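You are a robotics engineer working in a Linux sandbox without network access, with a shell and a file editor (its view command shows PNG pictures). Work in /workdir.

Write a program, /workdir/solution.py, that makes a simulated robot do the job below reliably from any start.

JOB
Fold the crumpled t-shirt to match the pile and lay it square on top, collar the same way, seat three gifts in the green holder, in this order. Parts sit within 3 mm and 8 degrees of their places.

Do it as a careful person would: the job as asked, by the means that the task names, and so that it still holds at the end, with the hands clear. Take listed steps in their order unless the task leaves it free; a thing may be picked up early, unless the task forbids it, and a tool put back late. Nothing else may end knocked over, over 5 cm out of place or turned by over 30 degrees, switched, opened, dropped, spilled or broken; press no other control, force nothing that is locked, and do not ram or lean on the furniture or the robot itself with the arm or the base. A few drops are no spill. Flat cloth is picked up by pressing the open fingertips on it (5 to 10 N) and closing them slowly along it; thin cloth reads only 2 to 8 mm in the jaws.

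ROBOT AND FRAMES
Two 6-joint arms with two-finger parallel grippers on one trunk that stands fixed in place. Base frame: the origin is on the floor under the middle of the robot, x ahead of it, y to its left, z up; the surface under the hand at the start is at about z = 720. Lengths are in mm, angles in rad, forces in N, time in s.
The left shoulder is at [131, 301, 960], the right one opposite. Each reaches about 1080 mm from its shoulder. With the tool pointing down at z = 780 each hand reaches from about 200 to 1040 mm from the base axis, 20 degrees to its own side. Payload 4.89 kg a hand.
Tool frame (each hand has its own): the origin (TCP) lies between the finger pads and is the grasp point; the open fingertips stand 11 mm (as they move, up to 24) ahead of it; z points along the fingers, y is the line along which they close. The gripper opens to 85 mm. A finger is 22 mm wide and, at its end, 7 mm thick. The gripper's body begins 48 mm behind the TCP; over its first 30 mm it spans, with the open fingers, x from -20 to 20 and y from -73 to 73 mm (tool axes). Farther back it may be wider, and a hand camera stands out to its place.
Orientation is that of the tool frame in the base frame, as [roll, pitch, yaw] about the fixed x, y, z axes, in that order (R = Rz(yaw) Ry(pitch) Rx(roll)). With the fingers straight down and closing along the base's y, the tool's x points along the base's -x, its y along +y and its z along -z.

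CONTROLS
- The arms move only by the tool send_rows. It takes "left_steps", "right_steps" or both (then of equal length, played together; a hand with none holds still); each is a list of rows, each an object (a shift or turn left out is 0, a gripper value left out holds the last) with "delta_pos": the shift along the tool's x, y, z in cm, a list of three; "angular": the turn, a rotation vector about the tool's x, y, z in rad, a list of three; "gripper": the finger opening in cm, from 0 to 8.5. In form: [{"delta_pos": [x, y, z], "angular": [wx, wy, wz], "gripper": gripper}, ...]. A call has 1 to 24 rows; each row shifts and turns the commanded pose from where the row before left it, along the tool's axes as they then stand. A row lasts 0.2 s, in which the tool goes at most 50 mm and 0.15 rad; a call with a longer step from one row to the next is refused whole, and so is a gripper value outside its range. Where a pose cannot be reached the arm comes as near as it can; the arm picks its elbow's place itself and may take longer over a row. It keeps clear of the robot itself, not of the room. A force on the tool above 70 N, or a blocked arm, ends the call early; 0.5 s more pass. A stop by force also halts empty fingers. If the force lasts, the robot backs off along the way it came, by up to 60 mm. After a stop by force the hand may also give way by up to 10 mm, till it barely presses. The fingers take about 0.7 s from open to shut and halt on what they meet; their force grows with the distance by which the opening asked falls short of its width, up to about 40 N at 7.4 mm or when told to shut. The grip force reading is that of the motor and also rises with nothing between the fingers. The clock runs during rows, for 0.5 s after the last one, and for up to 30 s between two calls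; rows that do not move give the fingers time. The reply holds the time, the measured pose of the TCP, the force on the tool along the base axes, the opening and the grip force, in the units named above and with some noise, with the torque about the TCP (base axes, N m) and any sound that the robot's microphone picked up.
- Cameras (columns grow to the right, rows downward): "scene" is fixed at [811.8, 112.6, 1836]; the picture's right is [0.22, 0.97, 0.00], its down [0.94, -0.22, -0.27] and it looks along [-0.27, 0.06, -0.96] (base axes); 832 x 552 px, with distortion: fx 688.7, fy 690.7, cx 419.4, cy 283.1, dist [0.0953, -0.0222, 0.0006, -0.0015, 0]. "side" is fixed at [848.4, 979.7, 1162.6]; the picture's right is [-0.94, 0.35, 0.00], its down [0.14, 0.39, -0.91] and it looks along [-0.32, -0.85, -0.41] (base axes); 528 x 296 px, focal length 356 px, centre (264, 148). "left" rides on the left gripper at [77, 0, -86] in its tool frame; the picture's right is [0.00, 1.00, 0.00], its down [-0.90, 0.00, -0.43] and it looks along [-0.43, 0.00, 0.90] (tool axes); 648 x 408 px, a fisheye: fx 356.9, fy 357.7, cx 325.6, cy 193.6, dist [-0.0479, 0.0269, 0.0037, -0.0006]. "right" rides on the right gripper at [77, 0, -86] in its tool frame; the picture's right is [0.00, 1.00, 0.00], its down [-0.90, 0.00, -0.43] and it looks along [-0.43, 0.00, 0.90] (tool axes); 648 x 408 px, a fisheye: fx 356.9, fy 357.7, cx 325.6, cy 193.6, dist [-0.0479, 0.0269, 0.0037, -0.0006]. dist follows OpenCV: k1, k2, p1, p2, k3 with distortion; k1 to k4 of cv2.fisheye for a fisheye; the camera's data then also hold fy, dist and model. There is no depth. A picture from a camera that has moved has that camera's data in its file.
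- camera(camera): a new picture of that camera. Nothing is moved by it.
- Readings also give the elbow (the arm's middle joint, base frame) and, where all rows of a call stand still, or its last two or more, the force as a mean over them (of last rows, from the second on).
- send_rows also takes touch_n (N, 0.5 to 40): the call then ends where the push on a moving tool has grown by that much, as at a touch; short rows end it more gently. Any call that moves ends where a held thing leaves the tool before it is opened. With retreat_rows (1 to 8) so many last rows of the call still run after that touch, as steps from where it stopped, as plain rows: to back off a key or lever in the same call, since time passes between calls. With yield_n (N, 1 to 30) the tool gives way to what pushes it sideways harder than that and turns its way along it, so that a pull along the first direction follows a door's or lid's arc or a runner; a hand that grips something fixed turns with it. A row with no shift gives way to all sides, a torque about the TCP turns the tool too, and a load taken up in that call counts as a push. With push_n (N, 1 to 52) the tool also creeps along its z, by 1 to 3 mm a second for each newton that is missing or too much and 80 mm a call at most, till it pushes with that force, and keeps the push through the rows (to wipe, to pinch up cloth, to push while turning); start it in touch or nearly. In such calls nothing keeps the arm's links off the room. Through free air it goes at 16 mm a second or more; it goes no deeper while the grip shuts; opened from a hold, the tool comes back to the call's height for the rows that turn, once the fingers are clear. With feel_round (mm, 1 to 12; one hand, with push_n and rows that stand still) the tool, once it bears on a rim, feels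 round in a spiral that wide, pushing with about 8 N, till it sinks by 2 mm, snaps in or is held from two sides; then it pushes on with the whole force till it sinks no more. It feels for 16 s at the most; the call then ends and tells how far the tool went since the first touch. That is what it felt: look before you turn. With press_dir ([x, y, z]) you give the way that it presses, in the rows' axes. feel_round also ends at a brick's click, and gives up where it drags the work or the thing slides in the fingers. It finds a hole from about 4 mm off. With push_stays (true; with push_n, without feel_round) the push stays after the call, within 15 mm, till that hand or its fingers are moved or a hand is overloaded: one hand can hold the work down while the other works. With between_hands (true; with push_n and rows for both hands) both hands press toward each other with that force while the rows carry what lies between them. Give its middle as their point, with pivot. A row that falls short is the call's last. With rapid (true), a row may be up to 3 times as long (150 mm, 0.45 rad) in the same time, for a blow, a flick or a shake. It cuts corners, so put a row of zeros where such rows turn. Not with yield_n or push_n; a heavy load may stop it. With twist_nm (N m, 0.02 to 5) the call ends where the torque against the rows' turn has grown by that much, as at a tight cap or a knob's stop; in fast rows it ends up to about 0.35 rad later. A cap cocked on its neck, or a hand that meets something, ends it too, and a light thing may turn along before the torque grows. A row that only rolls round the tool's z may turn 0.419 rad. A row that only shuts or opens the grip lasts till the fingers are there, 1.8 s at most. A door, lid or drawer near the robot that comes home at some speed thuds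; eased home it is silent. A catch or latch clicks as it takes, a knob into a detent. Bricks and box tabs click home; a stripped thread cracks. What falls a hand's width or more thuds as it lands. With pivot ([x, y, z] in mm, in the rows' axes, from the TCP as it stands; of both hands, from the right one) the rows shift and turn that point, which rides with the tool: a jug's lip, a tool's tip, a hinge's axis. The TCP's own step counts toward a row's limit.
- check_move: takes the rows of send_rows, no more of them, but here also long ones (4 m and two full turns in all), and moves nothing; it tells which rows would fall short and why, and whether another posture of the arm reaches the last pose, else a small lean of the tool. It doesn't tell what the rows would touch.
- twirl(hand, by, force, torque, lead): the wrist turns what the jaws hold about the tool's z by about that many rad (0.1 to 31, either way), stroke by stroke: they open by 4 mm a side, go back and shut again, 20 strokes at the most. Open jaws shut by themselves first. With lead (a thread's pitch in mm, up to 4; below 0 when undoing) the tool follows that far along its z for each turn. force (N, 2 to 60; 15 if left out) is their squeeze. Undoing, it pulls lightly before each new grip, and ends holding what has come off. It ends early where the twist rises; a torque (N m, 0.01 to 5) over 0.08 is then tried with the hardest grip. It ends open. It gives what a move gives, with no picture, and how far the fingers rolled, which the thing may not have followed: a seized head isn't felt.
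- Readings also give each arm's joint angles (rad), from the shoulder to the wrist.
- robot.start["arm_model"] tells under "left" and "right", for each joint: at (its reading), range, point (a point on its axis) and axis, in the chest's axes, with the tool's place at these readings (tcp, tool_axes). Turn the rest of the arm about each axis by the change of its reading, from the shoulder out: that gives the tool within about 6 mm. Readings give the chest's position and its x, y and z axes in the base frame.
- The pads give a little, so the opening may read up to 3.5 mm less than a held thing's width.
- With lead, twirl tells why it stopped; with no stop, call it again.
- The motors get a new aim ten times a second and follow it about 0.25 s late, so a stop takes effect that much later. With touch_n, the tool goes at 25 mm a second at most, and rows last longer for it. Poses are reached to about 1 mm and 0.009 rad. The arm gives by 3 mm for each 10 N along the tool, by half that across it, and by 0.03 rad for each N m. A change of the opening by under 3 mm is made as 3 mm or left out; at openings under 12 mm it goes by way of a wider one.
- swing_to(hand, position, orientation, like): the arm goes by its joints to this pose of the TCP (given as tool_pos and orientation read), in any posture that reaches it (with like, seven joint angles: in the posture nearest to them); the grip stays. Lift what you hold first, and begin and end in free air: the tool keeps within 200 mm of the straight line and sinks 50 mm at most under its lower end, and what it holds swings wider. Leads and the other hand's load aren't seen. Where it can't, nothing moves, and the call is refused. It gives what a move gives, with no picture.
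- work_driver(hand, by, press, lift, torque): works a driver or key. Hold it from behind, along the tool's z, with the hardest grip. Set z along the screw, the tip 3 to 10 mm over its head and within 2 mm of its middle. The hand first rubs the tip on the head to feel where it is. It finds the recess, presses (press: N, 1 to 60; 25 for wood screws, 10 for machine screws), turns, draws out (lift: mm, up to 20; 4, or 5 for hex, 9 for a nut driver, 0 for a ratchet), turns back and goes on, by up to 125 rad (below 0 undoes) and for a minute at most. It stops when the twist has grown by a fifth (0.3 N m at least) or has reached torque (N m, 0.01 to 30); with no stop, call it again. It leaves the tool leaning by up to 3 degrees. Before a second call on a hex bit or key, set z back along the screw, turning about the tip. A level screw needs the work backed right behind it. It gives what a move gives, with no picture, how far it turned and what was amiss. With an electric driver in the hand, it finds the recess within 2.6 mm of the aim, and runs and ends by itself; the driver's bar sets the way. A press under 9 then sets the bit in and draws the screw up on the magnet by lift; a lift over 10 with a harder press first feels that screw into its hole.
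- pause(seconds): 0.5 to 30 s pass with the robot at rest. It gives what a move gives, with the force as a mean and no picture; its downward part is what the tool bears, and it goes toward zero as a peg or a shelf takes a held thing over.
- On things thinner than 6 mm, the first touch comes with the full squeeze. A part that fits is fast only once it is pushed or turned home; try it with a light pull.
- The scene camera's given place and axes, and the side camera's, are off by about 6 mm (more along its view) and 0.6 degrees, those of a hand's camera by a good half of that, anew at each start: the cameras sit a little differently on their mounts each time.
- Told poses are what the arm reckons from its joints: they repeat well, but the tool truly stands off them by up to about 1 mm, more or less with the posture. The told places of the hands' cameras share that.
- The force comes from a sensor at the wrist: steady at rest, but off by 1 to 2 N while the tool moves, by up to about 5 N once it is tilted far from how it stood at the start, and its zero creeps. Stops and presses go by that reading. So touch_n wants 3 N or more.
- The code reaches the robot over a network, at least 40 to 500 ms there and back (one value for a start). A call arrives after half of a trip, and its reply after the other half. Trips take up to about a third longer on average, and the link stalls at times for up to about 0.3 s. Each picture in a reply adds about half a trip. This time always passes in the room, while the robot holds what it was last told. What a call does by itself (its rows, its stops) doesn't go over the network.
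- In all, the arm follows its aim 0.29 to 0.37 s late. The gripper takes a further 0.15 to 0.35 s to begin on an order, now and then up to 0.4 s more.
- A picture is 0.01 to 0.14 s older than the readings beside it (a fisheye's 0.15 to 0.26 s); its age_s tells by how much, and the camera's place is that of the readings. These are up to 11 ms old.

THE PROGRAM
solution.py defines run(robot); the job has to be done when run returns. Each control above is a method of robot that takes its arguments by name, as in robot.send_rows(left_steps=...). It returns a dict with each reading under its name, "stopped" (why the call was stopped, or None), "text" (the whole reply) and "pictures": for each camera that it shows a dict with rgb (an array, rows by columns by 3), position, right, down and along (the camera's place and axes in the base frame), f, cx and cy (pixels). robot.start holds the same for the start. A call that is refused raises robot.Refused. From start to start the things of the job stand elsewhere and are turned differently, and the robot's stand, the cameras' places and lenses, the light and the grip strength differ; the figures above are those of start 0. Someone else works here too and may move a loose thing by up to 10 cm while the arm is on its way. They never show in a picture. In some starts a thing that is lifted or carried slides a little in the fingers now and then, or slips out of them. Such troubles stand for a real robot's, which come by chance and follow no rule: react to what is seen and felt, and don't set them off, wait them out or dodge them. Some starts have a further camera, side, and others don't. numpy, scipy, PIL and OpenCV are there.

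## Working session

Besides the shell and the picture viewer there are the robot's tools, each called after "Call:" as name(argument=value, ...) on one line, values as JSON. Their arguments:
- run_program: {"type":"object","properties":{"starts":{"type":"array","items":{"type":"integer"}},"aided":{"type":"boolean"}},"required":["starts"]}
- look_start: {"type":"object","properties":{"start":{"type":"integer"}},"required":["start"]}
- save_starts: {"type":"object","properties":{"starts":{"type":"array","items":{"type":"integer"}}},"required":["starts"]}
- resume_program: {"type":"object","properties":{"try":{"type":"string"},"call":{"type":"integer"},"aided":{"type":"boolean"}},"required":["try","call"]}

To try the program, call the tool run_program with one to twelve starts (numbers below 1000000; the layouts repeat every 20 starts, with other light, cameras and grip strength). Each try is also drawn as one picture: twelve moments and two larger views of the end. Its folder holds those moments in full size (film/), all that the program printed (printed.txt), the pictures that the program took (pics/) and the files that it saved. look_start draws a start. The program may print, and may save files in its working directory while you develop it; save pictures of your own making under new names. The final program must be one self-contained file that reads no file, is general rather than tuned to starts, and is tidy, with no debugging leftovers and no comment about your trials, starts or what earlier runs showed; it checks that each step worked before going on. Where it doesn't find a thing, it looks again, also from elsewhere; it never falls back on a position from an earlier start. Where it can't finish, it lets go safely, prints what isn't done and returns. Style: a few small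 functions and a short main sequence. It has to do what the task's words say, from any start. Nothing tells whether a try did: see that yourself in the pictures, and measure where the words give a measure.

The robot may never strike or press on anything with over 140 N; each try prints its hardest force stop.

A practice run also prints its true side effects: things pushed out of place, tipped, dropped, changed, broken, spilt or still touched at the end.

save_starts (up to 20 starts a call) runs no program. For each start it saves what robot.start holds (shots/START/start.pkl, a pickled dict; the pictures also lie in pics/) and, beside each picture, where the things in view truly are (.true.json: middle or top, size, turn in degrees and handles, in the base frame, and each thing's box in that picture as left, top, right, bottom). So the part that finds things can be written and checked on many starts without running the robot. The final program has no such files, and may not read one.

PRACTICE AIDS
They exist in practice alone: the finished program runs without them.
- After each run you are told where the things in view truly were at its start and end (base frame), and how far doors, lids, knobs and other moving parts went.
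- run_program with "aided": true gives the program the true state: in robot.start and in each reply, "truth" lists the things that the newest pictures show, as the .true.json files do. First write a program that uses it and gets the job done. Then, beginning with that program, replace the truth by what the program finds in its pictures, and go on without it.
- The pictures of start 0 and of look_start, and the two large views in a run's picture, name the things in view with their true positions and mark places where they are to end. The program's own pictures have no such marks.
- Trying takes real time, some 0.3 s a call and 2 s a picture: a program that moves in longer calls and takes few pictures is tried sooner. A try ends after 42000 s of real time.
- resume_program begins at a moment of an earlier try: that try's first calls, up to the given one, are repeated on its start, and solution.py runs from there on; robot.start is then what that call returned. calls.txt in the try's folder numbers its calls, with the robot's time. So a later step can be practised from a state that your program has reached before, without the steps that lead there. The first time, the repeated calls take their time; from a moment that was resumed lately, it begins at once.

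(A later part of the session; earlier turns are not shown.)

View /workdir/view/m0.png

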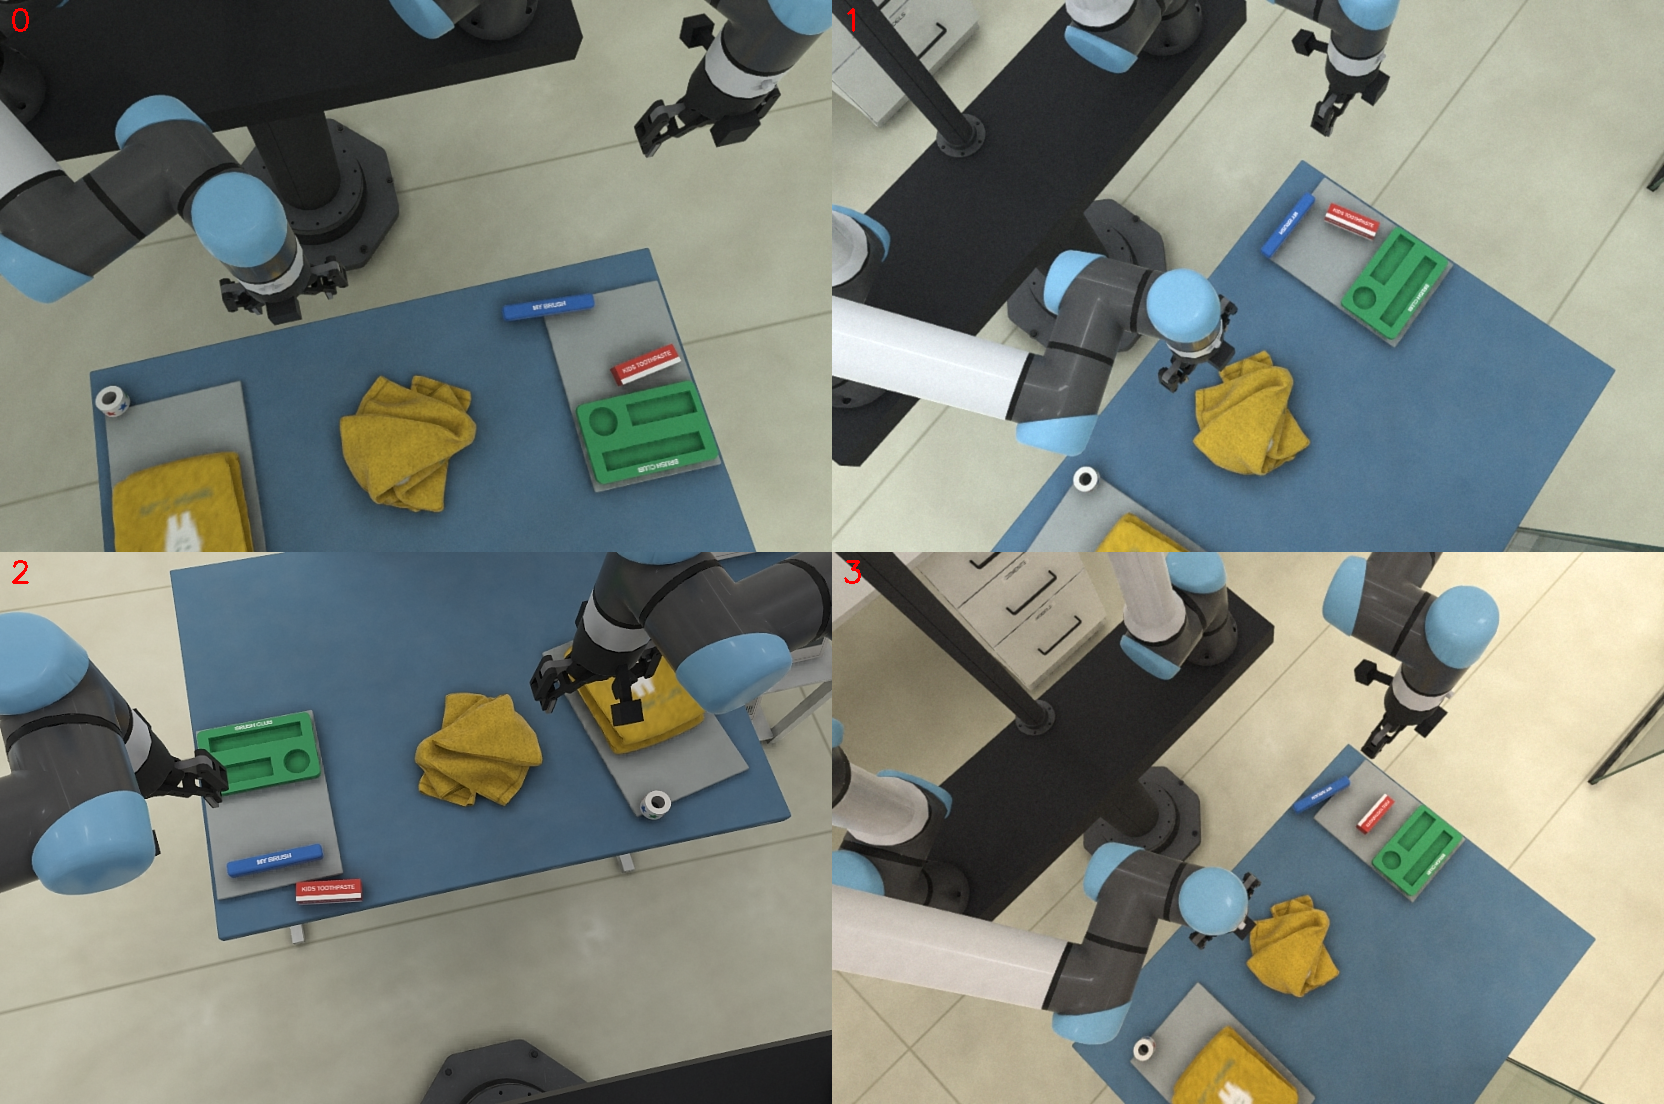

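```bash
cd /workdir; python3 - <<'E'
import json,numpy as np
for i in range(20):
    for t in json.load(open(f'shots/{i}/pics/000_scene.true.json'))['things']:
        if t['name']=='yellow t-shirt':
            c=np.array(t['centre'])
            print(i,c,(np.array(t['own_corners'])-c).tolist(),(np.array(t['neck'])-c))
E
```

```text
0 [757. 106. 742.] [[-51.0, -23.0, -19.0], [4.0, 6.0, -20.0], [33.0, -62.0, -21.0], [-44.0, 115.0, -21.0]] [ 45.  35. -20.]
1 [657. -94. 742.] [[-51.0, -23.0, -19.0], [4.0, 6.0, -20.0], [33.0, -62.0, -21.0], [-44.0, 115.0, -21.0]] [ 45.  35. -20.]
2 [707. -45. 742.] [[-51.0, -23.0, -19.0], [4.0, 6.0, -20.0], [33.0, -61.0, -21.0], [-44.0, 116.0, -21.0]] [ 45.  36. -20.]
3 [707.   6. 742.] [[-51.0, -23.0, -19.0], [4.0, 6.0, -20.0], [33.0, -62.0, -21.0], [-44.0, 115.0, -21.0]] [ 45.  35. -20.]
4 [757.   6. 742.] [[-51.0, -23.0, -19.0], [4.0, 6.0, -20.0], [33.0, -62.0, -21.0], [-44.0, 115.0, -21.0]] [ 45.  35. -20.]
5 [657. 106. 742.] [[-51.0, -23.0, -19.0], [4.0, 6.0, -20.0], [33.0, -62.0, -21.0], [-44.0, 115.0, -21.0]] [ 45.  35. -20.]
6 [757.   5. 742.] [[-51.0, -23.0, -19.0], [4.0, 6.0, -20.0], [33.0, -61.0, -21.0], [-44.0, 116.0, -21.0]] [ 46.  36. -20.]
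7 [757. -45. 742.] [[-51.0, -23.0, -19.0], [4.0, 6.0, -20.0], [33.0, -61.0, -21.0], [-44.0, 116.0, -21.0]] [ 45.  36. -20.]
8 [757. -45. 742.] [[-51.0, -23.0, -19.0], [4.0, 6.0, -20.0], [33.0, -61.0, -21.0], [-44.0, 116.0, -21.0]] [ 45.  36. -20.]
9 [707. -45. 742.] [[-51.0, -23.0, -19.0], [4.0, 6.0, -20.0], [33.0, -61.0, -21.0], [-44.0, 116.0, -21.0]] [ 45.  36. -20.]
10 [707. 105. 742.] [[-51.0, -23.0, -19.0], [4.0, 6.0, -20.0], [33.0, -61.0, -21.0], [-44.0, 116.0, -21.0]] [ 46.  36. -20.]
11 [757. -95. 742.] [[-51.0, -23.0, -19.0], [4.0, 6.0, -20.0], [32.0, -61.0, -21.0], [-44.0, 116.0, -21.0]] [ 45.  36. -20.]
12 [757. 106. 742.] [[-51.0, -23.0, -19.0], [4.0, 6.0, -20.0], [33.0, -62.0, -21.0], [-44.0, 115.0, -21.0]] [ 45.  35. -20.]
13 [757.   5. 742.] [[-51.0, -23.0, -19.0], [4.0, 6.0, -20.0], [33.0, -61.0, -21.0], [-44.0, 116.0, -21.0]] [ 46.  36. -20.]
14 [707. 105. 742.] [[-51.0, -23.0, -19.0], [4.0, 6.0, -20.0], [33.0, -61.0, -21.0], [-44.0, 116.0, -21.0]] [ 46.  36. -20.]
15 [757.   5. 742.] [[-51.0, -23.0, -19.0], [4.0, 6.0, -20.0], [33.0, -61.0, -21.0], [-44.0, 116.0, -21.0]] [ 46.  36. -20.]
16 [657. -95. 742.] [[-51.0, -23.0, -19.0], [4.0, 6.0, -20.0], [32.0, -61.0, -21.0], [-44.0, 116.0, -21.0]] [ 45.  36. -20.]
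17 [657. -95. 742.] [[-51.0, -23.0, -19.0], [4.0, 6.0, -20.0], [32.0, -61.0, -21.0], [-44.0, 116.0, -21.0]] [ 45.  36. -20.]
18 [757.  55. 742.] [[-51.0, -23.0, -19.0], [4.0, 6.0, -20.0], [33.0, -61.0, -21.0], [-44.0, 116.0, -21.0]] [ 46.  36. -20.]
19 [757. -95. 742.] [[-51.0, -23.0, -19.0], [4.0, 6.0, -20.0], [32.0, -61.0, -21.0], [-44.0, 116.0, -21.0]] [ 45.  36. -20.]
```

View /workdir/view/m1.png

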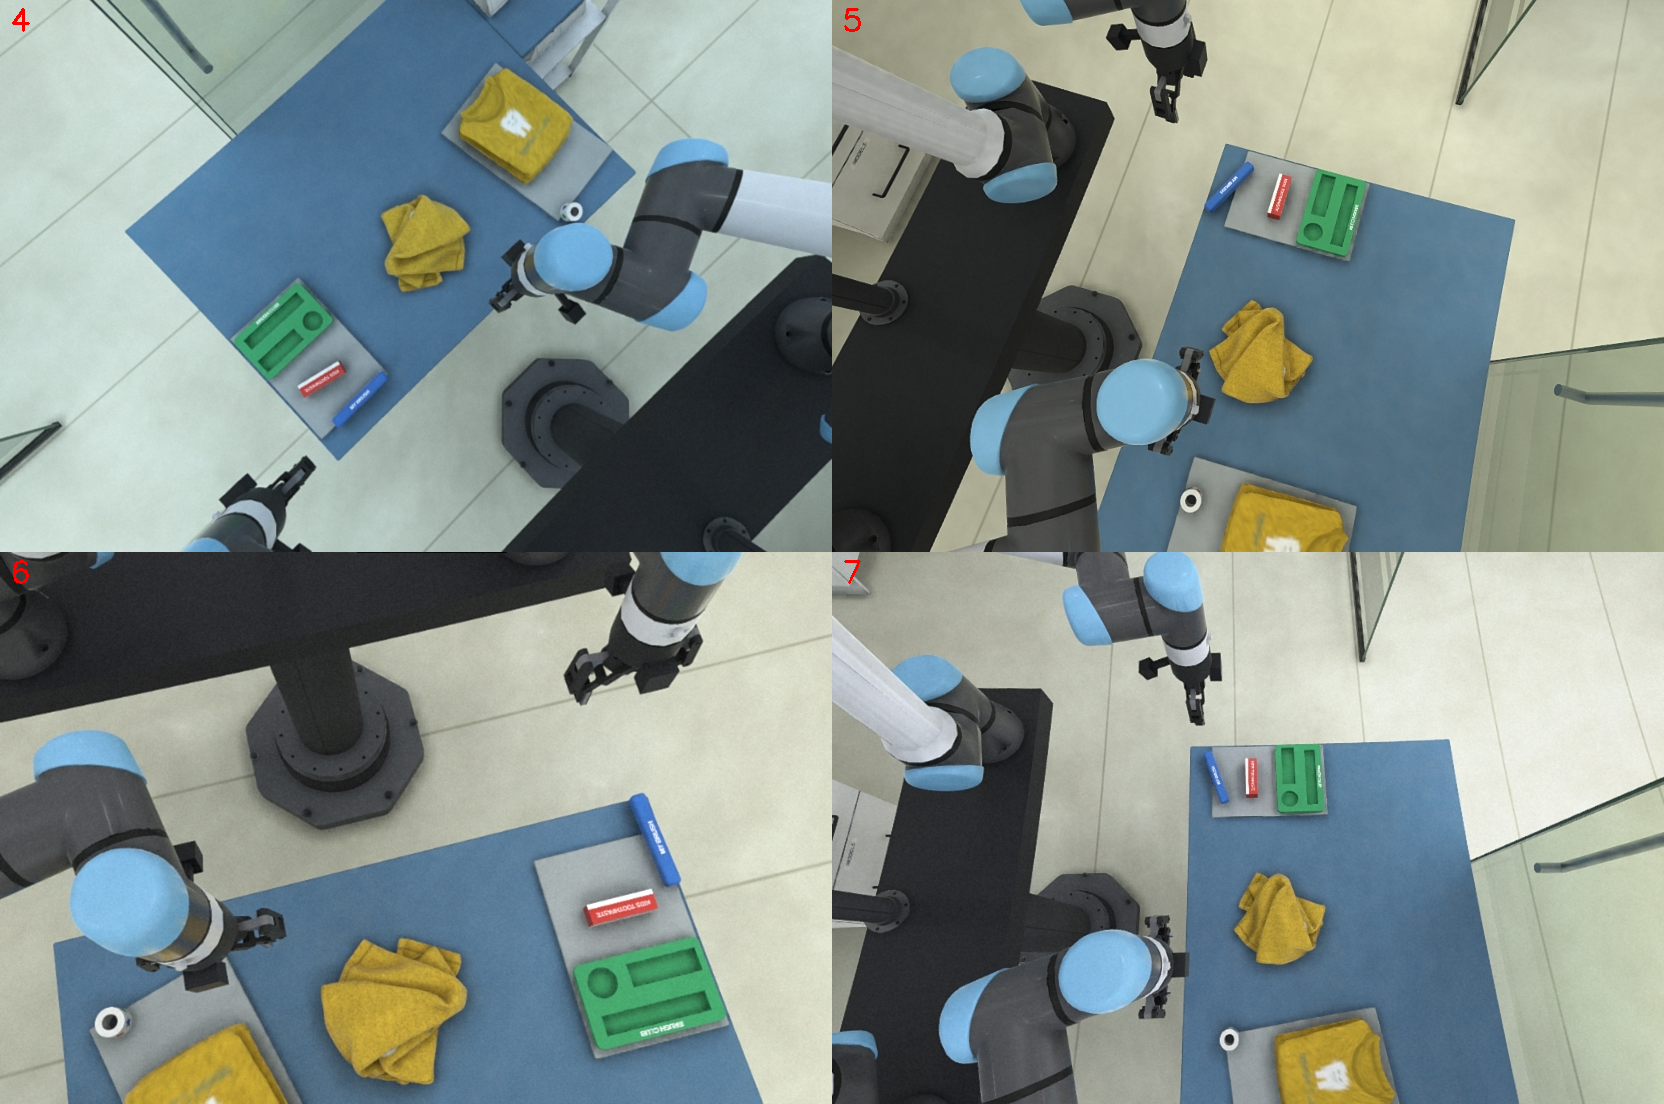

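View /workdir/view/m3.png

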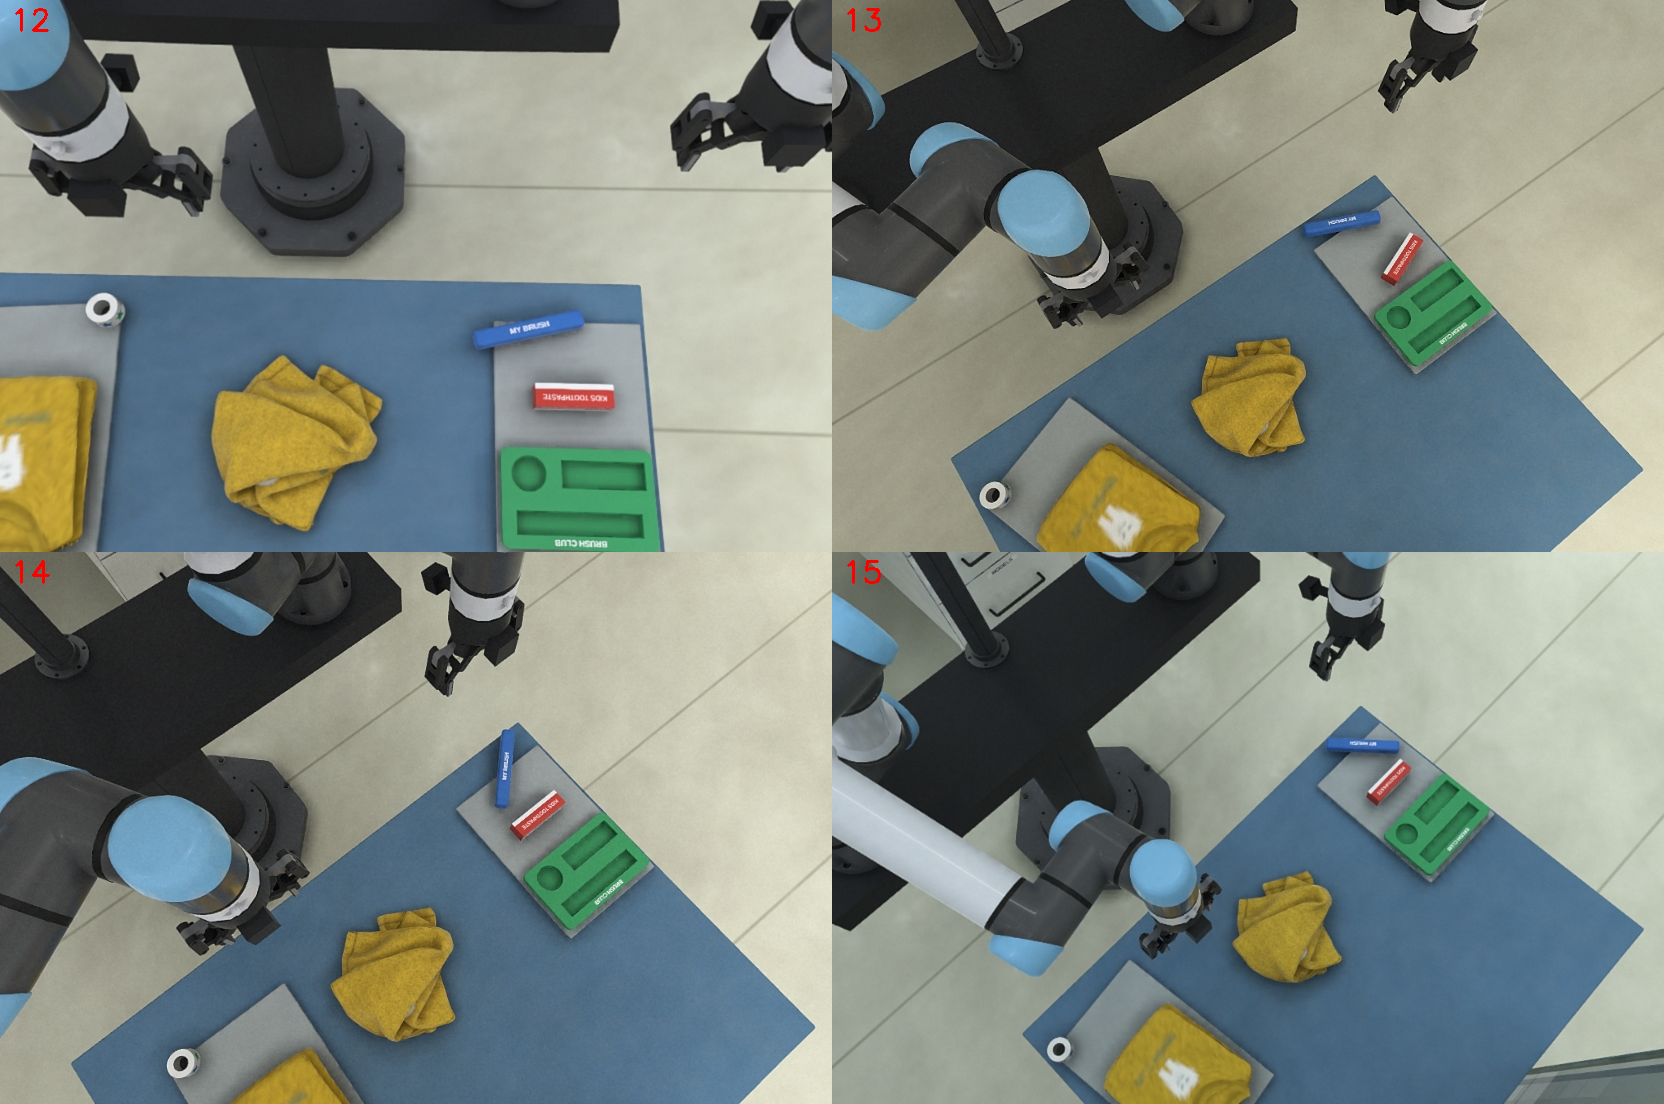

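```bash
cd /workdir; cat > dev/lib0.py <<'E'
import time, pickle, os
import numpy as np, cv2
from scipy.spatial.transform import Rotation as Rot
HANDS=('left','right')
DOWN=np.diag([-1.,1.,-1.])
def down(yaw=0.,tilt=0.,roll=0.):
    "tool pointing down, turned by yaw (deg); tilt>0 leans the fingers toward the hand's forward"
    return Rot.from_euler('z',yaw,degrees=True).as_matrix()@Rot.from_euler('y',-tilt,degrees=True).as_matrix()@Rot.from_euler('x',roll,degrees=True).as_matrix()@DOWN
class Rig:
    def __init__(s,robot):
        s.robot=robot; s.r=robot.start; s.n=0; s.t0=time.time(); s.log=[]
    def pos(s,h): return np.array(s.r[h+'_tool_pos'],float)
    def rot(s,h): return Rot.from_euler('xyz',s.r[h+'_orientation']).as_matrix()
    def call(s,name,**k):
        t=time.time()
        r=getattr(s.robot,name)(**k); s.n+=1
        if 'left_tool_pos' in r: s.r=r
        print(f"#{s.n} {name} real {time.time()-t:.1f} clk {r.get('clock')} stop={r.get('stopped')} pics={list(r.get('pictures',{}))}",
              *[f"{h[0].upper()} {np.round(s.pos(h),1)} F{s.r[h+'_ft_force']} w{s.r[h+'_width']} g{s.r[h+'_grasp_force']}" for h in HANDS])
        if 'truth' in r:
            for t in r['truth'] if isinstance(r['truth'],list) else r['truth']['things']:
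                if t['name']=='yellow t-shirt': print('     ',{k:v for k,v in t.items() if k not in('name','box','corners')})
        return r
    def look(s,c):
        r=s.call('camera',camera=c); return r['pictures'][c]
    def rows(s,h,poses,grip=None):
        p,R=s.pos(h),s.rot(h); out=[]
        for q,Q in poses:
            row={'delta_pos':(R.T@(q-p)/10).tolist(),'angular':Rot.from_matrix(R.T@Q).as_rotvec().tolist()}
            if grip is not None: row['gripper']=grip/10
            out.append(row); p,R=q,Q
        return out
    def follow(s,paths,grip=None,**k):
        n=len(next(iter(paths.values())))
        for i in range(0,n,24):
            r=s.call('send_rows',**{h+'_steps':s.rows(h,P[i:i+24],grip.get(h) if isinstance(grip,dict) else grip) for h,P in paths.items()},**k)
            if r['stopped']: break
        return r
    def move(s,step=40.,turn=.12,grip=None,opts={},**goals):
        G={}
        n=1
        for h,g in goals.items():
            q,Q=g if isinstance(g,tuple) else (g,s.rot(h))
            q=np.array(q,float); w=Rot.from_matrix(s.rot(h).T@Q).as_rotvec()
            G[h]=(q,w); n=max(n,int(np.ceil(np.linalg.norm(q-s.pos(h))/step)),int(np.ceil(np.linalg.norm(w)/turn)))
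        return s.follow({h:[(s.pos(h)+(q-s.pos(h))*u,s.rot(h)@Rot.from_rotvec(w*u).as_matrix()) for u in np.arange(1,n+1)/n] for h,(q,w) in G.items()},grip,**opts)
    def grip(s,hands,widths,**k):
        return s.call('send_rows',**{h+'_steps':[{'gripper':w/10} for w in widths] for h in hands},**k)
E
cat > dev/e.py <<'E'
def run(robot):
    g=Rig(robot)
    print(os.getcwd(), os.listdir('.'), os.path.exists('/workdir/dev'))
    print(robot.start['truth'])
    r=g.move(left=([700,330,1150],down(0,-20)),right=([780,-236,950],down(0,-20)))
    print(r['text'])
    g.look('right'); g.look('left')
    g.move(left=([720,106,900],down(0,-20)),right=([600,-300,1150],down(0,0)))
    g.look('left')
    g.move(left=([745,70,820],down(0,0)))
    r=g.move(left=[745,70,725],step=5,opts=dict(touch_n=5))
    print(r['text'])
    g.look('left')
    r=g.grip(['left'],np.linspace(80,0,10),push_n=7)
    print(r['text'])
    g.look('left')
    g.move(left=[745,70,1250])
    g.look('side'); g.look('scene')
    g.move(right=([600,-300,1000],down(60,55)))
    g.look('right')
E
cat > mk.sh <<'E'
#!/bin/bash
cat "$@" > /workdir/solution.py
E
chmod +x mk.sh; ./mk.sh dev/lib0.py dev/e.py
```

```text
(no output)
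```

Call:
run_program(starts=[0], aided=true)

```text
start 0: the program ran to its end; ended at 26 s after 15 calls; force stops 0; side effects: bc tee is still touched; picture: runs/002_start0/film.png
truly, at the start (base frame, mm): yellow t-shirt middle [757.0, 106.0, 742.0], its own corners (two of the hem, then the upper outer ends) [[706.0, 83.0, 723.0], [761.0, 112.0, 722.0], [790.0, 44.0, 721.0], [713.0, 221.0, 721.0]], the middle of its top edge [802.0, 141.0, 722.0], 22% lying open; toothbrush case middle [598.0, 380.0, 739.0], turned 86.0 degrees; toothpaste middle [723.0, 502.0, 742.0], turned 99.0 degrees; sticker roll middle [590.0, -320.0, 738.0], turned 52.0 degrees; t-shirt board middle [771.0, -233.0, 724.0], turned -90.0 degrees; folded yellow t-shirt middle [819.0, -236.0, 759.0], turned -89.0 degrees; gift board middle [740.0, 472.0, 724.0], turned -90.0 degrees; folded yellow t-shirt middle [817.0, -233.0, 738.0], turned -91.0 degrees
truly, at the end (base frame, mm): yellow t-shirt middle [755.0, 79.0, 1120.0], its own corners (two of the hem, then the upper outer ends) [[701.0, 72.0, 1183.0], [758.0, 72.0, 1142.0], [755.0, 45.0, 1155.0], [724.0, 87.0, 898.0]], the middle of its top edge [791.0, 78.0, 1035.0], 12% lying open; toothbrush case middle [598.0, 380.0, 739.0], turned 86.0 degrees; toothpaste middle [723.0, 502.0, 742.0], turned 99.0 degrees; sticker roll middle [590.0, -320.0, 738.0], turned 52.0 degrees; t-shirt board middle [771.0, -233.0, 724.0], turned -90.0 degrees; folded yellow t-shirt middle [819.0, -236.0, 759.0], turned -89.0 degrees; folded yellow t-shirt middle [817.0, -233.0, 738.0], turned -91.0 degrees
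 1.442, 1.548, 1.576, -0.023]
right_elbow: [104.8, -414.0, 1383.1]
left joints allow a turn about the tool's z of: [3.316, -2.618]
chest position: [-0.2, -0.0, 959.9]
chest axes: [[1.0, 0.0, 0.0002], [0.0, 1.0, 0.0], [-0.0002, 0.0, 1.0]]
#10 camera real 3.7 clk None stop=None pics=['left'] L [746.9  70.7 756.9] F[1.1, 0.9, 7.9] w14.3 g37.3 R [ 599.6 -298.8 1150.9] F[0.0, -0.3, 0.8] w85.3 g0.0
      {'centre': [754.0, 94.0, 738.0], 'top_z': 784.0, 'own_corners': [[704.0, 70.0, 732.0], [762.0, 89.0, 721.0], [785.0, 45.0, 721.0], [699.0, 190.0, 721.0]], 'lies_open': 0.18, 'neck': [798.0, 131.0, 722.0]}
#11 send_rows real 71.6 clk 21.7 stop=None pics=[] L [ 743.2   72.5 1208.2] F[0.3, -0.1, -0.4] w14.3 g35.6 R [ 599.8 -298.9 1150.8] F[-0.1, -0.1, 0.8] w85.3 g0.0
      {'centre': [755.0, 79.0, 1120.0], 'top_z': 1230.0, 'own_corners': [[701.0, 72.0, 1183.0], [758.0, 72.0, 1142.0], [755.0, 46.0, 1155.0], [725.0, 86.0, 898.0]], 'lies_open': 0.12, 'neck': [791.0, 77.0, 1035.0]}
#12 camera real 2.3 clk None stop=None pics=['side'] L [ 743.2   72.5 1208.2] F[0.3, -0.1, -0.4] w14.3 g35.6 R [ 599.8 -298.9 1150.8] F[-0.1, -0.1, 0.8] w85.3 g0.0
      {'centre': [756.0, 79.0, 1120.0], 'top_z': 1229.0, 'own_corners': [[701.0, 72.0, 1183.0], [758.0, 72.0, 1142.0], [756.0, 45.0, 1155.0], [728.0, 85.0, 898.0]], 'lies_open': 0.12, 'neck': [794.0, 77.0, 1035.0]}
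#13 camera real 4.1 clk None stop=None pics=['scene'] L [ 743.2   72.5 1208.2] F[0.3, -0.1, -0.4] w14.3 g35.6 R [ 599.8 -298.9 1150.8] F[-0.1, -0.1, 0.8] w85.3 g0.0
      {'centre': [755.0, 79.0, 1120.0], 'top_z': 1229.0, 'own_corners': [[701.0, 72.0, 1183.0], [758.0, 72.0, 1142.0], [755.0, 45.0, 1155.0], [725.0, 85.0, 897.0]], 'lies_open': 0.12, 'neck': [792.0, 78.0, 1035.0]}
#14 send_rows real 77.7 clk 26.2 stop=None pics=[] L [ 743.4   72.5 1207.7] F[0.4, -0.2, -0.4] w14.3 g36.1 R [ 600.2 -301.1  999. ] F[1.7, -3.2, -1.3] w85.3 g0.1
      {'centre': [755.0, 79.0, 1120.0], 'top_z': 1229.0, 'own_corners': [[701.0, 72.0, 1183.0], [758.0, 72.0, 1142.0], [756.0, 45.0, 1155.0], [724.0, 87.0, 897.0]], 'lies_open': 0.12, 'neck': [791.0, 78.0, 1035.0]}
#15 camera real 2.9 clk None stop=None pics=['right'] L [ 743.4   72.5 1207.7] F[0.4, -0.2, -0.4] w14.3 g36.1 R [ 600.2 -301.1  999. ] F[1.7, -3.2, -1.3] w85.3 g0.1
      {'centre': [755.0, 79.0, 1120.0], 'top_z': 1229.0, 'own_corners': [[701.0, 72.0, 1183.0], [758.0, 72.0, 1142.0], [755.0, 45.0, 1155.0], [724.0, 87.0, 897.0]], 'lies_open': 0.12, 'neck': [791.0, 78.0, 1035.0]}
```

```bash
cd /workdir; ls runs runs/*; ls runs/002_start0/pics runs/002_start0/film; cut -c1-330 runs/002_start0/printed.txt | head -120; cat runs/002_start0/calls.txt | cut -c1-200
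```

```text
runs:
002_start0

runs/002_start0:
calls.txt
film
film.png
pics
printed.txt
solution.py
runs/002_start0/film:
00_0s.png
01_0s.png
02_6s.png
03_6s.png
04_12s.png
05_12s.png
06_18s.png
07_18s.png
08_22s.png
09_22s.png
10_26s.png
11_26s.png

runs/002_start0/pics:
000_left.json
000_left.png
000_right.json
000_right.png
000_scene.json
000_scene.png
000_side.json
000_side.png
002_right.json
002_right.png
003_left.json
003_left.png
006_left.json
006_left.png
010_left.json
010_left.png
013_left.json
013_left.png
015_side.json
015_side.png
016_scene.json
016_scene.png
018_right.json
018_right.png
/workdir/runs/002_start0 ['.link', 'solution.py', 'printed.txt', 'pics'] True
[{'name': 'yellow t-shirt', 'centre': [757.0, 106.0, 742.0], 'corners': [[760.0, 11.0, 736.0], [863.0, 137.0, 730.0], [701.0, 222.0, 725.0], [646.0, 88.0, 735.0]], 'top_z': 785.0, 'own_corners': [[706.0, 83.0, 723.0], [761.0, 112.0, 722.0], [790.0, 44.0, 721.0], [713.0, 221.0, 721.0]], 'lies_open': 0.22, 'neck': [802.0, 141.0, 7
#1 send_rows real 2.1 clk 3.5 stop=None pics=[] L [ 699.8  330.3 1150. ] F[-0.7, 0.5, -1.3] w85.3 g0.1 R [ 780.4 -234.9  950. ] F[0.8, -0.1, 0.0] w85.3 g0.1
      {'centre': [757.0, 106.0, 742.0], 'top_z': 785.0, 'own_corners': [[706.0, 83.0, 723.0], [761.0, 112.0, 722.0], [790.0, 44.0, 721.0], [713.0, 221.0, 721.0]], 'lies_open': 0.22, 'neck': [802.0, 141.0, 722.0]}
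clock: 3.5
left_tool_pos: [699.8, 330.3, 1150.0]
left_orientation: [-3.138, -0.344, 3.14]
left_ft_force: [-0.7, 0.5, -1.3]
left_wrist_torque: [-0.02, -0.03, 0.02]
left_width: 85.3
left_grasp_force: 0.1
left_joint angles: [-0.063, 0.606, 0.0, 0.7, 0.963, 1.59, -0.061]
left_elbow: [302.0, 427.9, 1308.9]
right_tool_pos: [780.4, -234.9, 950.0]
right_orientation: [3.138, -0.349, -3.138]
right_ft_force: [0.8, -0.1, 0.0]
right_wrist_torque: [-0.05, 0.05, 0.01]
right_width: 85.3
right_grasp_force: 0.1
right_joint angles: [0.063, 0.881, 0.0, 0.738, 1.271, 1.548, 0.056]
right_elbow: [387.1, -392.1, 1230.0]
left joints allow a turn about the tool's z of: [2.967, -2.967]
right joints allow a turn about the tool's z of: [2.967, -2.967]
chest position: [-0.1, -0.0, 959.9]
chest axes: [[1.0, 0.0, 0.0], [0.0, 1.0, 0.0], [0.0, 0.0, 1.0]]
#2 camera real 0.9 clk None stop=None pics=['right'] L [ 699.8  330.3 1150. ] F[-0.7, 0.5, -1.3] w85.3 g0.1 R [ 780.4 -234.9  950. ] F[0.8, -0.1, 0.0] w85.3 g0.1
      {'centre': [757.0, 106.0, 742.0], 'top_z': 785.0, 'own_corners': [[706.0, 83.0, 723.0], [761.0, 112.0, 722.0], [790.0, 44.0, 721.0], [713.0, 221.0, 721.0]], 'lies_open': 0.22, 'neck': [802.0, 141.0, 722.0]}
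#3 camera real 0.9 clk None stop=None pics=['left'] L [ 699.8  330.3 1150. ] F[-0.7, 0.5, -1.3] w85.3 g0.1 R [ 780.4 -234.9  950. ] F[0.8, -0.1, 0.0] w85.3 g0.1
      {'centre': [757.0, 106.0, 742.0], 'top_z': 785.0, 'own_corners': [[706.0, 83.0, 723.0], [761.0, 112.0, 722.0], [790.0, 44.0, 721.0], [713.0, 221.0, 721.0]], 'lies_open': 0.22, 'neck': [802.0, 141.0, 722.0]}
#4 send_rows real 1.7 clk 6.4 stop=None pics=[] L [718.8 106.7 899.3] F[-0.3, 0.4, -0.9] w85.3 g0.0 R [ 599.6 -298.8 1151.1] F[0.0, 0.0, 0.5] w85.3 g0.1
      {'centre': [757.0, 106.0, 742.0], 'top_z': 785.0, 'own_corners': [[706.0, 83.0, 723.0], [761.0, 112.0, 722.0], [790.0, 44.0, 721.0], [713.0, 221.0, 721.0]], 'lies_open': 0.22, 'neck': [802.0, 141.0, 722.0]}
#5 camera real 1.1 clk None stop=None pics=['left'] L [718.8 106.7 899.3] F[-0.3, 0.4, -0.9] w85.3 g0.0 R [ 599.6 -298.8 1151.1] F[0.0, 0.0, 0.5] w85.3 g0.1
      {'centre': [757.0, 106.0, 742.0], 'top_z': 785.0, 'own_corners': [[706.0, 83.0, 723.0], [761.0, 112.0, 722.0], [790.0, 44.0, 721.0], [713.0, 221.0, 721.0]], 'lies_open': 0.22, 'neck': [802.0, 141.0, 722.0]}
#6 send_rows real 1.0 clk 8.0 stop=None pics=[] L [745.7  70.5 820.3] F[0.3, 0.6, 0.2] w85.3 g0.1 R [ 599.7 -298.8 1150.8] F[-0.3, 0.1, 0.4] w85.3 g0.1
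      {'centre': [757.0, 106.0, 742.0], 'top_z': 785.0, 'own_corners': [[706.0, 83.0, 723.0], [761.0, 112.0, 722.0], [790.0, 44.0, 721.0], [713.0, 221.0, 721.0]], 'lies_open': 0.22, 'neck': [802.0, 141.0, 722.0]}
#7 send_rows real 31.5 clk 12.3 stop=stopped in row 18 (left hand): the force on the tool changed by as much as was asked; the commanded pose now lies on the row's line, as far along as the tool got pics=[] L [746.9  70.2 745.8] F[-0.3, -0.8, 2.6] w85.6 g1.1 R [ 599.8 -298.8 1150.8] F[0.1, -0.6, 0.5] w85.3 g0.1
      {'centre': [756.0, 106.0, 736.0], 'top_z': 779.0, 'own_corners': [[704.0, 83.0, 722.0], [761.0, 111.0, 721.0], [790.0, 43.0, 721.0], [712.0, 221.0, 721.0]], 'lies_open': 0.22, 'neck': [804.0, 144.0, 723.0]}
clock: 12.3
left_tool_pos: [746.9, 70.2, 745.8]
left_orientation: [3.135, -0.002, -3.142]
left_ft_force: [-0.3, -0.8, 2.6]
left_wrist_torque: [0.23, 0.02, 0.01]
left_width: 85.6
left_grasp_force: 1.1
left_joint angles: [0.298, 0.929, 0.0, 1.258, 2.182, 1.576, 0.298]
left_elbow: [383.2, 312.9, 1215.1]
right_tool_pos: [599.8, -298.8, 1150.8]
right_orientation: [-3.136, 0.002, -3.142]
right_ft_force: [0.1, -0.6, 0.5]
right_wrist_torque: [0.09, 0.0, -0.02]
right_width: 85.3
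right_grasp_force: 0.1
right_joint angles: [-0.023, 0.105, 0.0, 1.442, 1.548, 1.576, -0.023]
right_elbow: [104.8, -414.0, 1383.1]
left joints allow a turn about the tool's z of: [3.316, -2.618]
chest position: [-0.1, -0.0, 959.9]
chest axes: [[1.0, 0.0, 0.0], [0.0, 1.0, 0.0], [0.0, 0.0, 1.0]]
stopped in row 18 (left hand): the force on the tool changed by as much as was asked; the commanded pose now lies on the row's line, as far along as the tool got
#8 camera real 2.8 clk None stop=None pics=['left'] L [746.9  70.2 745.8] F[-0.3, -0.8, 2.6] w85.6 g1.1 R [ 599.8 -298.8 1150.8] F[0.1, -0.6, 0.5] w85.3 g0.1
      {'centre': [756.0, 106.0, 736.0], 'top_z': 779.0, 'own_corners': [[704.0, 83.0, 722.0], [761.0, 111.0, 721.0], [790.0, 43.0, 721.0], [712.0, 221.0, 721.0]], 'lies_open': 0.22, 'neck': [804.0, 144.0, 723.0]}
#9 send_rows real 109.0 clk 18.0 stop=None pics=[] L [746.9  70.7 756.9] F[1.1, 0.9, 7.9] w14.3 g37.3 R [ 599.6 -298.8 1150.9] F[0.0, -0.3, 0.8] w85.3 g0.0
      {'centre': [754.0, 94.0, 738.0], 'top_z': 784.0, 'own_corners': [[704.0, 70.0, 732.0], [762.0, 89.0, 721.0], [785.0, 45.0, 721.0], [699.0, 190.0, 721.0]], 'lies_open': 0.18, 'neck': [798.0, 131.0, 722.0]}
clock: 18.0
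left_tool_pos: [746.9, 70.7, 756.9]
left_orientation: [3.135, 0.002, -3.142]
left_ft_force: [1.1, 0.9, 7.9]
left_mean force: [0.07, 1.45, 9.47]
left_wrist_torque: [0.16, -0.02, -0.04]
left_width: 14.3
left_grasp_force: 37.3
left_joint angles: [0.298, 0.911, 0.0, 1.26, 2.171, 1.578, 0.297]
left_elbow: [379.0, 314.8, 1220.8]
right_tool_pos: [599.6, -298.8, 1150.9]
right_orientation: [-3.136, 0.002, -3.142]
right_ft_force: [0.0, -0.3, 0.8]
right_mean force: [0.01, -0.32, 0.57]
right_wrist_torque: [0.05, 0.01, -0.02]
right_width: 85.3
right_grasp_force: 0.0
right_joint angles: [-0.023, 0.105, 0.0, 1.442, 1.548, 1.576, -0.023]
right_elbow: [104.8, -414.0, 1383.1]
left joints allow a turn about the tool's z of: [3.316, -2.618]
chest position: [-0.2, -0.0, 959.9]
chest axes: [[1.0, 0.0, 0.0002], [0.0, 1.0, 0.0], [-0.0002, 0.0, 1.0]]
#10 camera real 3.7 clk None stop=None pics=['left'] L [746.9  70.7 756.9] F[1.1, 0.9, 7.9] w14.3 g37.3 R [ 599.6 -298.8 1150.9] F[0.0, -0.3, 0.8] w85.3 g0.0
      {'centre': [754.0, 94.0, 738.0], 'top_z': 784.0, 'own_corners': [[704.0, 70.0, 732.0], [762.0, 89.0, 721.0], [785.0, 45.0, 721.0], [699.0, 190.0, 721.0]], 'lies_open': 0.18, 'neck': [798.0, 131.0, 722.0]}
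#11 send_rows real 71.6 clk 21.7 stop=None pics=[] L [ 743.2   72.5 1208.2] F[0.3, -0.1, -0.4] w14.3 g35.6 R [ 599.8 -298.9 1150.8] F[-0.1, -0.1, 0.8] w85.3 g0.0
      {'centre': [755.0, 79.0, 1120.0], 'top_z': 1230.0, 'own_corners': [[701.0, 72.0, 1183.0], [758.0, 72.0, 1142.0], [755.0, 46.0, 1155.0], [725.0, 86.0, 898.0]], 'lies_open': 0.12, 'neck': [791.0, 77.0, 1035.0]}
#12 camera real 2.3 clk None stop=None pics=['side'] L [ 743.2   72.5 1208.2] F[0.3, -0.1, -0.4] w14.3 g35.6 R [ 599.8 -298.9 1150.8] F[-0.1, -0.1, 0.8] w85.3 g0.0
      {'centre': [756.0, 79.0, 1120.0], 'top_z': 1229.0, 'own_corners': [[701.0, 72.0, 1183.0], [758.0, 72.0, 1142.0], [756.0, 45.0, 1155.0], [728.0, 85.0, 898.0]], 'lies_open': 0.12, 'neck': [794.0, 77.0, 1035.0]}
#13 camera real 4.1 clk None stop=None pics=['scene'] L [ 743.2   72.5 1208.2] F[0.3, -0.1, -0.4] w14.3 g35.6 R [ 599.8 -298.9 1150.8] F[-0.1, -0.1, 0.8] w85.3 g0.0
      {'centre': [755.0, 79.0, 1120.0], 'top_z': 1229.0, 'own_corners': [[701.0, 72.0, 1183.0], [758.0, 72.0, 1142.0], [755.0, 45.0, 1155.0], [725.0, 85.0, 897.0]], 'lies_open': 0.12, 'neck': [792.0, 78.0, 1035.0]}
#14 send_rows real 77.7 clk 26.2 stop=None pics=[] L [ 743.4   72.5 1207.7] F[0.4, -0.2, -0.4] w14.3 g36.1 R [ 600.2 -301.1  999. ] F[1.7, -3.2, -1.3] w85.3 g0.1
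      {'centre': [755.0, 79.0, 1120.0], 'top_z': 1229.0, 'own_corners': [[701.0, 72.0, 1183.0], [758.0, 72.0, 1142.0], [756.0, 45.0, 1155.0], [724.0, 87.0, 897.0]], 'lies_open': 0.12, 'neck': [791.0, 78.0, 1035.0]}
#15 camera real 2.9 clk None stop=None pics=['right'] L [ 743.4   72.5 1207.7] F[0.4, -0.2, -0.4] w14.3 g36.1 R [ 600.2 -301.1  999. ] F[1.7, -3.2, -1.3] w85.3 g0.1
      {'centre': [755.0, 79.0, 1120.0], 'top_z': 1229.0, 'own_corners': [[701.0, 72.0, 1183.0], [758.0, 72.0, 1142.0], [755.0, 45.0, 1155.0], [724.0, 87.0, 897.0]], 'lies_open': 0.12, 'neck': [791.0, 78.0, 1035.0]}
1 3.5 s send_rows
2 3.6 s camera
3 3.8 s camera
4 6.4 s send_rows
5 6.5 s camera
6 8.0 s send_rows
7 12.3 s send_rows
8 12.4 s camera
9 18.0 s send_rows
10 18.1 s camera
11 21.7 s send_rows
12 21.8 s camera
13 22.0 s camera
14 26.2 s send_rows
15 26.3 s camera
```

View /workdir/runs/002_start0/film.png

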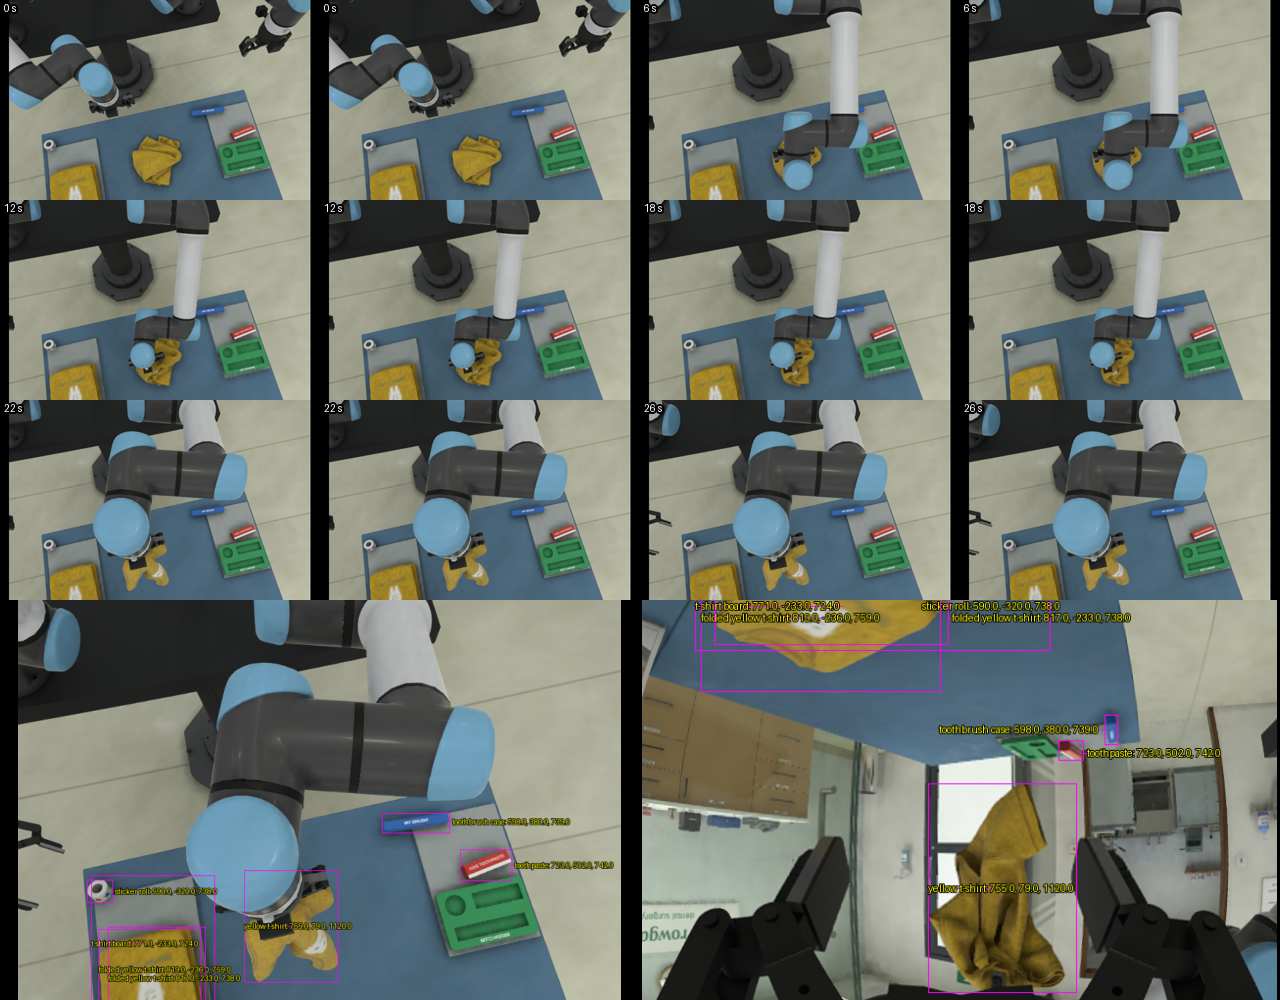

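```bash
cd /workdir; which gcc g++ cc clang tcc rustc go; python3 -c "import numba" ; python3 -c "import torch"; python3 -c "import sklearn";python3 -c "import skimage"; python3 -c "import matplotlib"; python3 --version
cat > dev/sheet.py <<'E'
import sys,cv2,numpy as np
# usage: sheet.py out cols scale files...
out,cols,sc=sys.argv[1],int(sys.argv[2]),float(sys.argv[3])
ims=[]
for f in sys.argv[4:]:
    im=cv2.imread(f); im=cv2.resize(im,None,fx=sc,fy=sc,interpolation=cv2.INTER_CUBIC if sc>1 else cv2.INTER_AREA)
    cv2.putText(im,f.split('/')[-1][:-4],(4,14),0,.45,(0,0,255),1); ims.append(im)
H=max(i.shape[0] for i in ims);W=max(i.shape[1] for i in ims)
ims=[cv2.copyMakeBorder(i,0,H-i.shape[0],0,W-i.shape[1],0) for i in ims]
while len(ims)%cols: ims.append(np.zeros_like(ims[0]))
cv2.imwrite(out,np.vstack([np.hstack(ims[i:i+cols]) for i in range(0,len(ims),cols)]))
E
P=runs/002_start0/pics; python3 dev/sheet.py view/a.png 2 1.3 $P/002_right.png $P/006_left.png $P/003_left.png $P/018_right.png
```

```text
Python 3.13.15which: no gcc in (/usr/local/sbin:/usr/local/bin:/usr/sbin:/usr/bin:/sbin:/bin)
which: no g++ in (/usr/local/sbin:/usr/local/bin:/usr/sbin:/usr/bin:/sbin:/bin)
which: no cc in (/usr/local/sbin:/usr/local/bin:/usr/sbin:/usr/bin:/sbin:/bin)
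which: no clang in (/usr/local/sbin:/usr/local/bin:/usr/sbin:/usr/bin:/sbin:/bin)
which: no tcc in (/usr/local/sbin:/usr/local/bin:/usr/sbin:/usr/bin:/sbin:/bin)
which: no rustc in (/usr/local/sbin:/usr/local/bin:/usr/sbin:/usr/bin:/sbin:/bin)
which: no go in (/usr/local/sbin:/usr/local/bin:/usr/sbin:/usr/bin:/sbin:/bin)
Traceback (most recent call last):
  File "<string>", line 1, in <module>
    import numba
ModuleNotFoundError: No module named 'numba'
Traceback (most recent call last):
  File "<string>", line 1, in <module>
    import torch
ModuleNotFoundError: No module named 'torch'
Traceback (most recent call last):
  File "<string>", line 1, in <module>
    import sklearn
ModuleNotFoundError: No module named 'sklearn'
Traceback (most recent call last):
  File "<string>", line 1, in <module>
    import skimage
ModuleNotFoundError: No module named 'skimage'
Traceback (most recent call last):
  File "<string>", line 1, in <module>
    import matplotlib
ModuleNotFoundError: No module named 'matplotlib'
```

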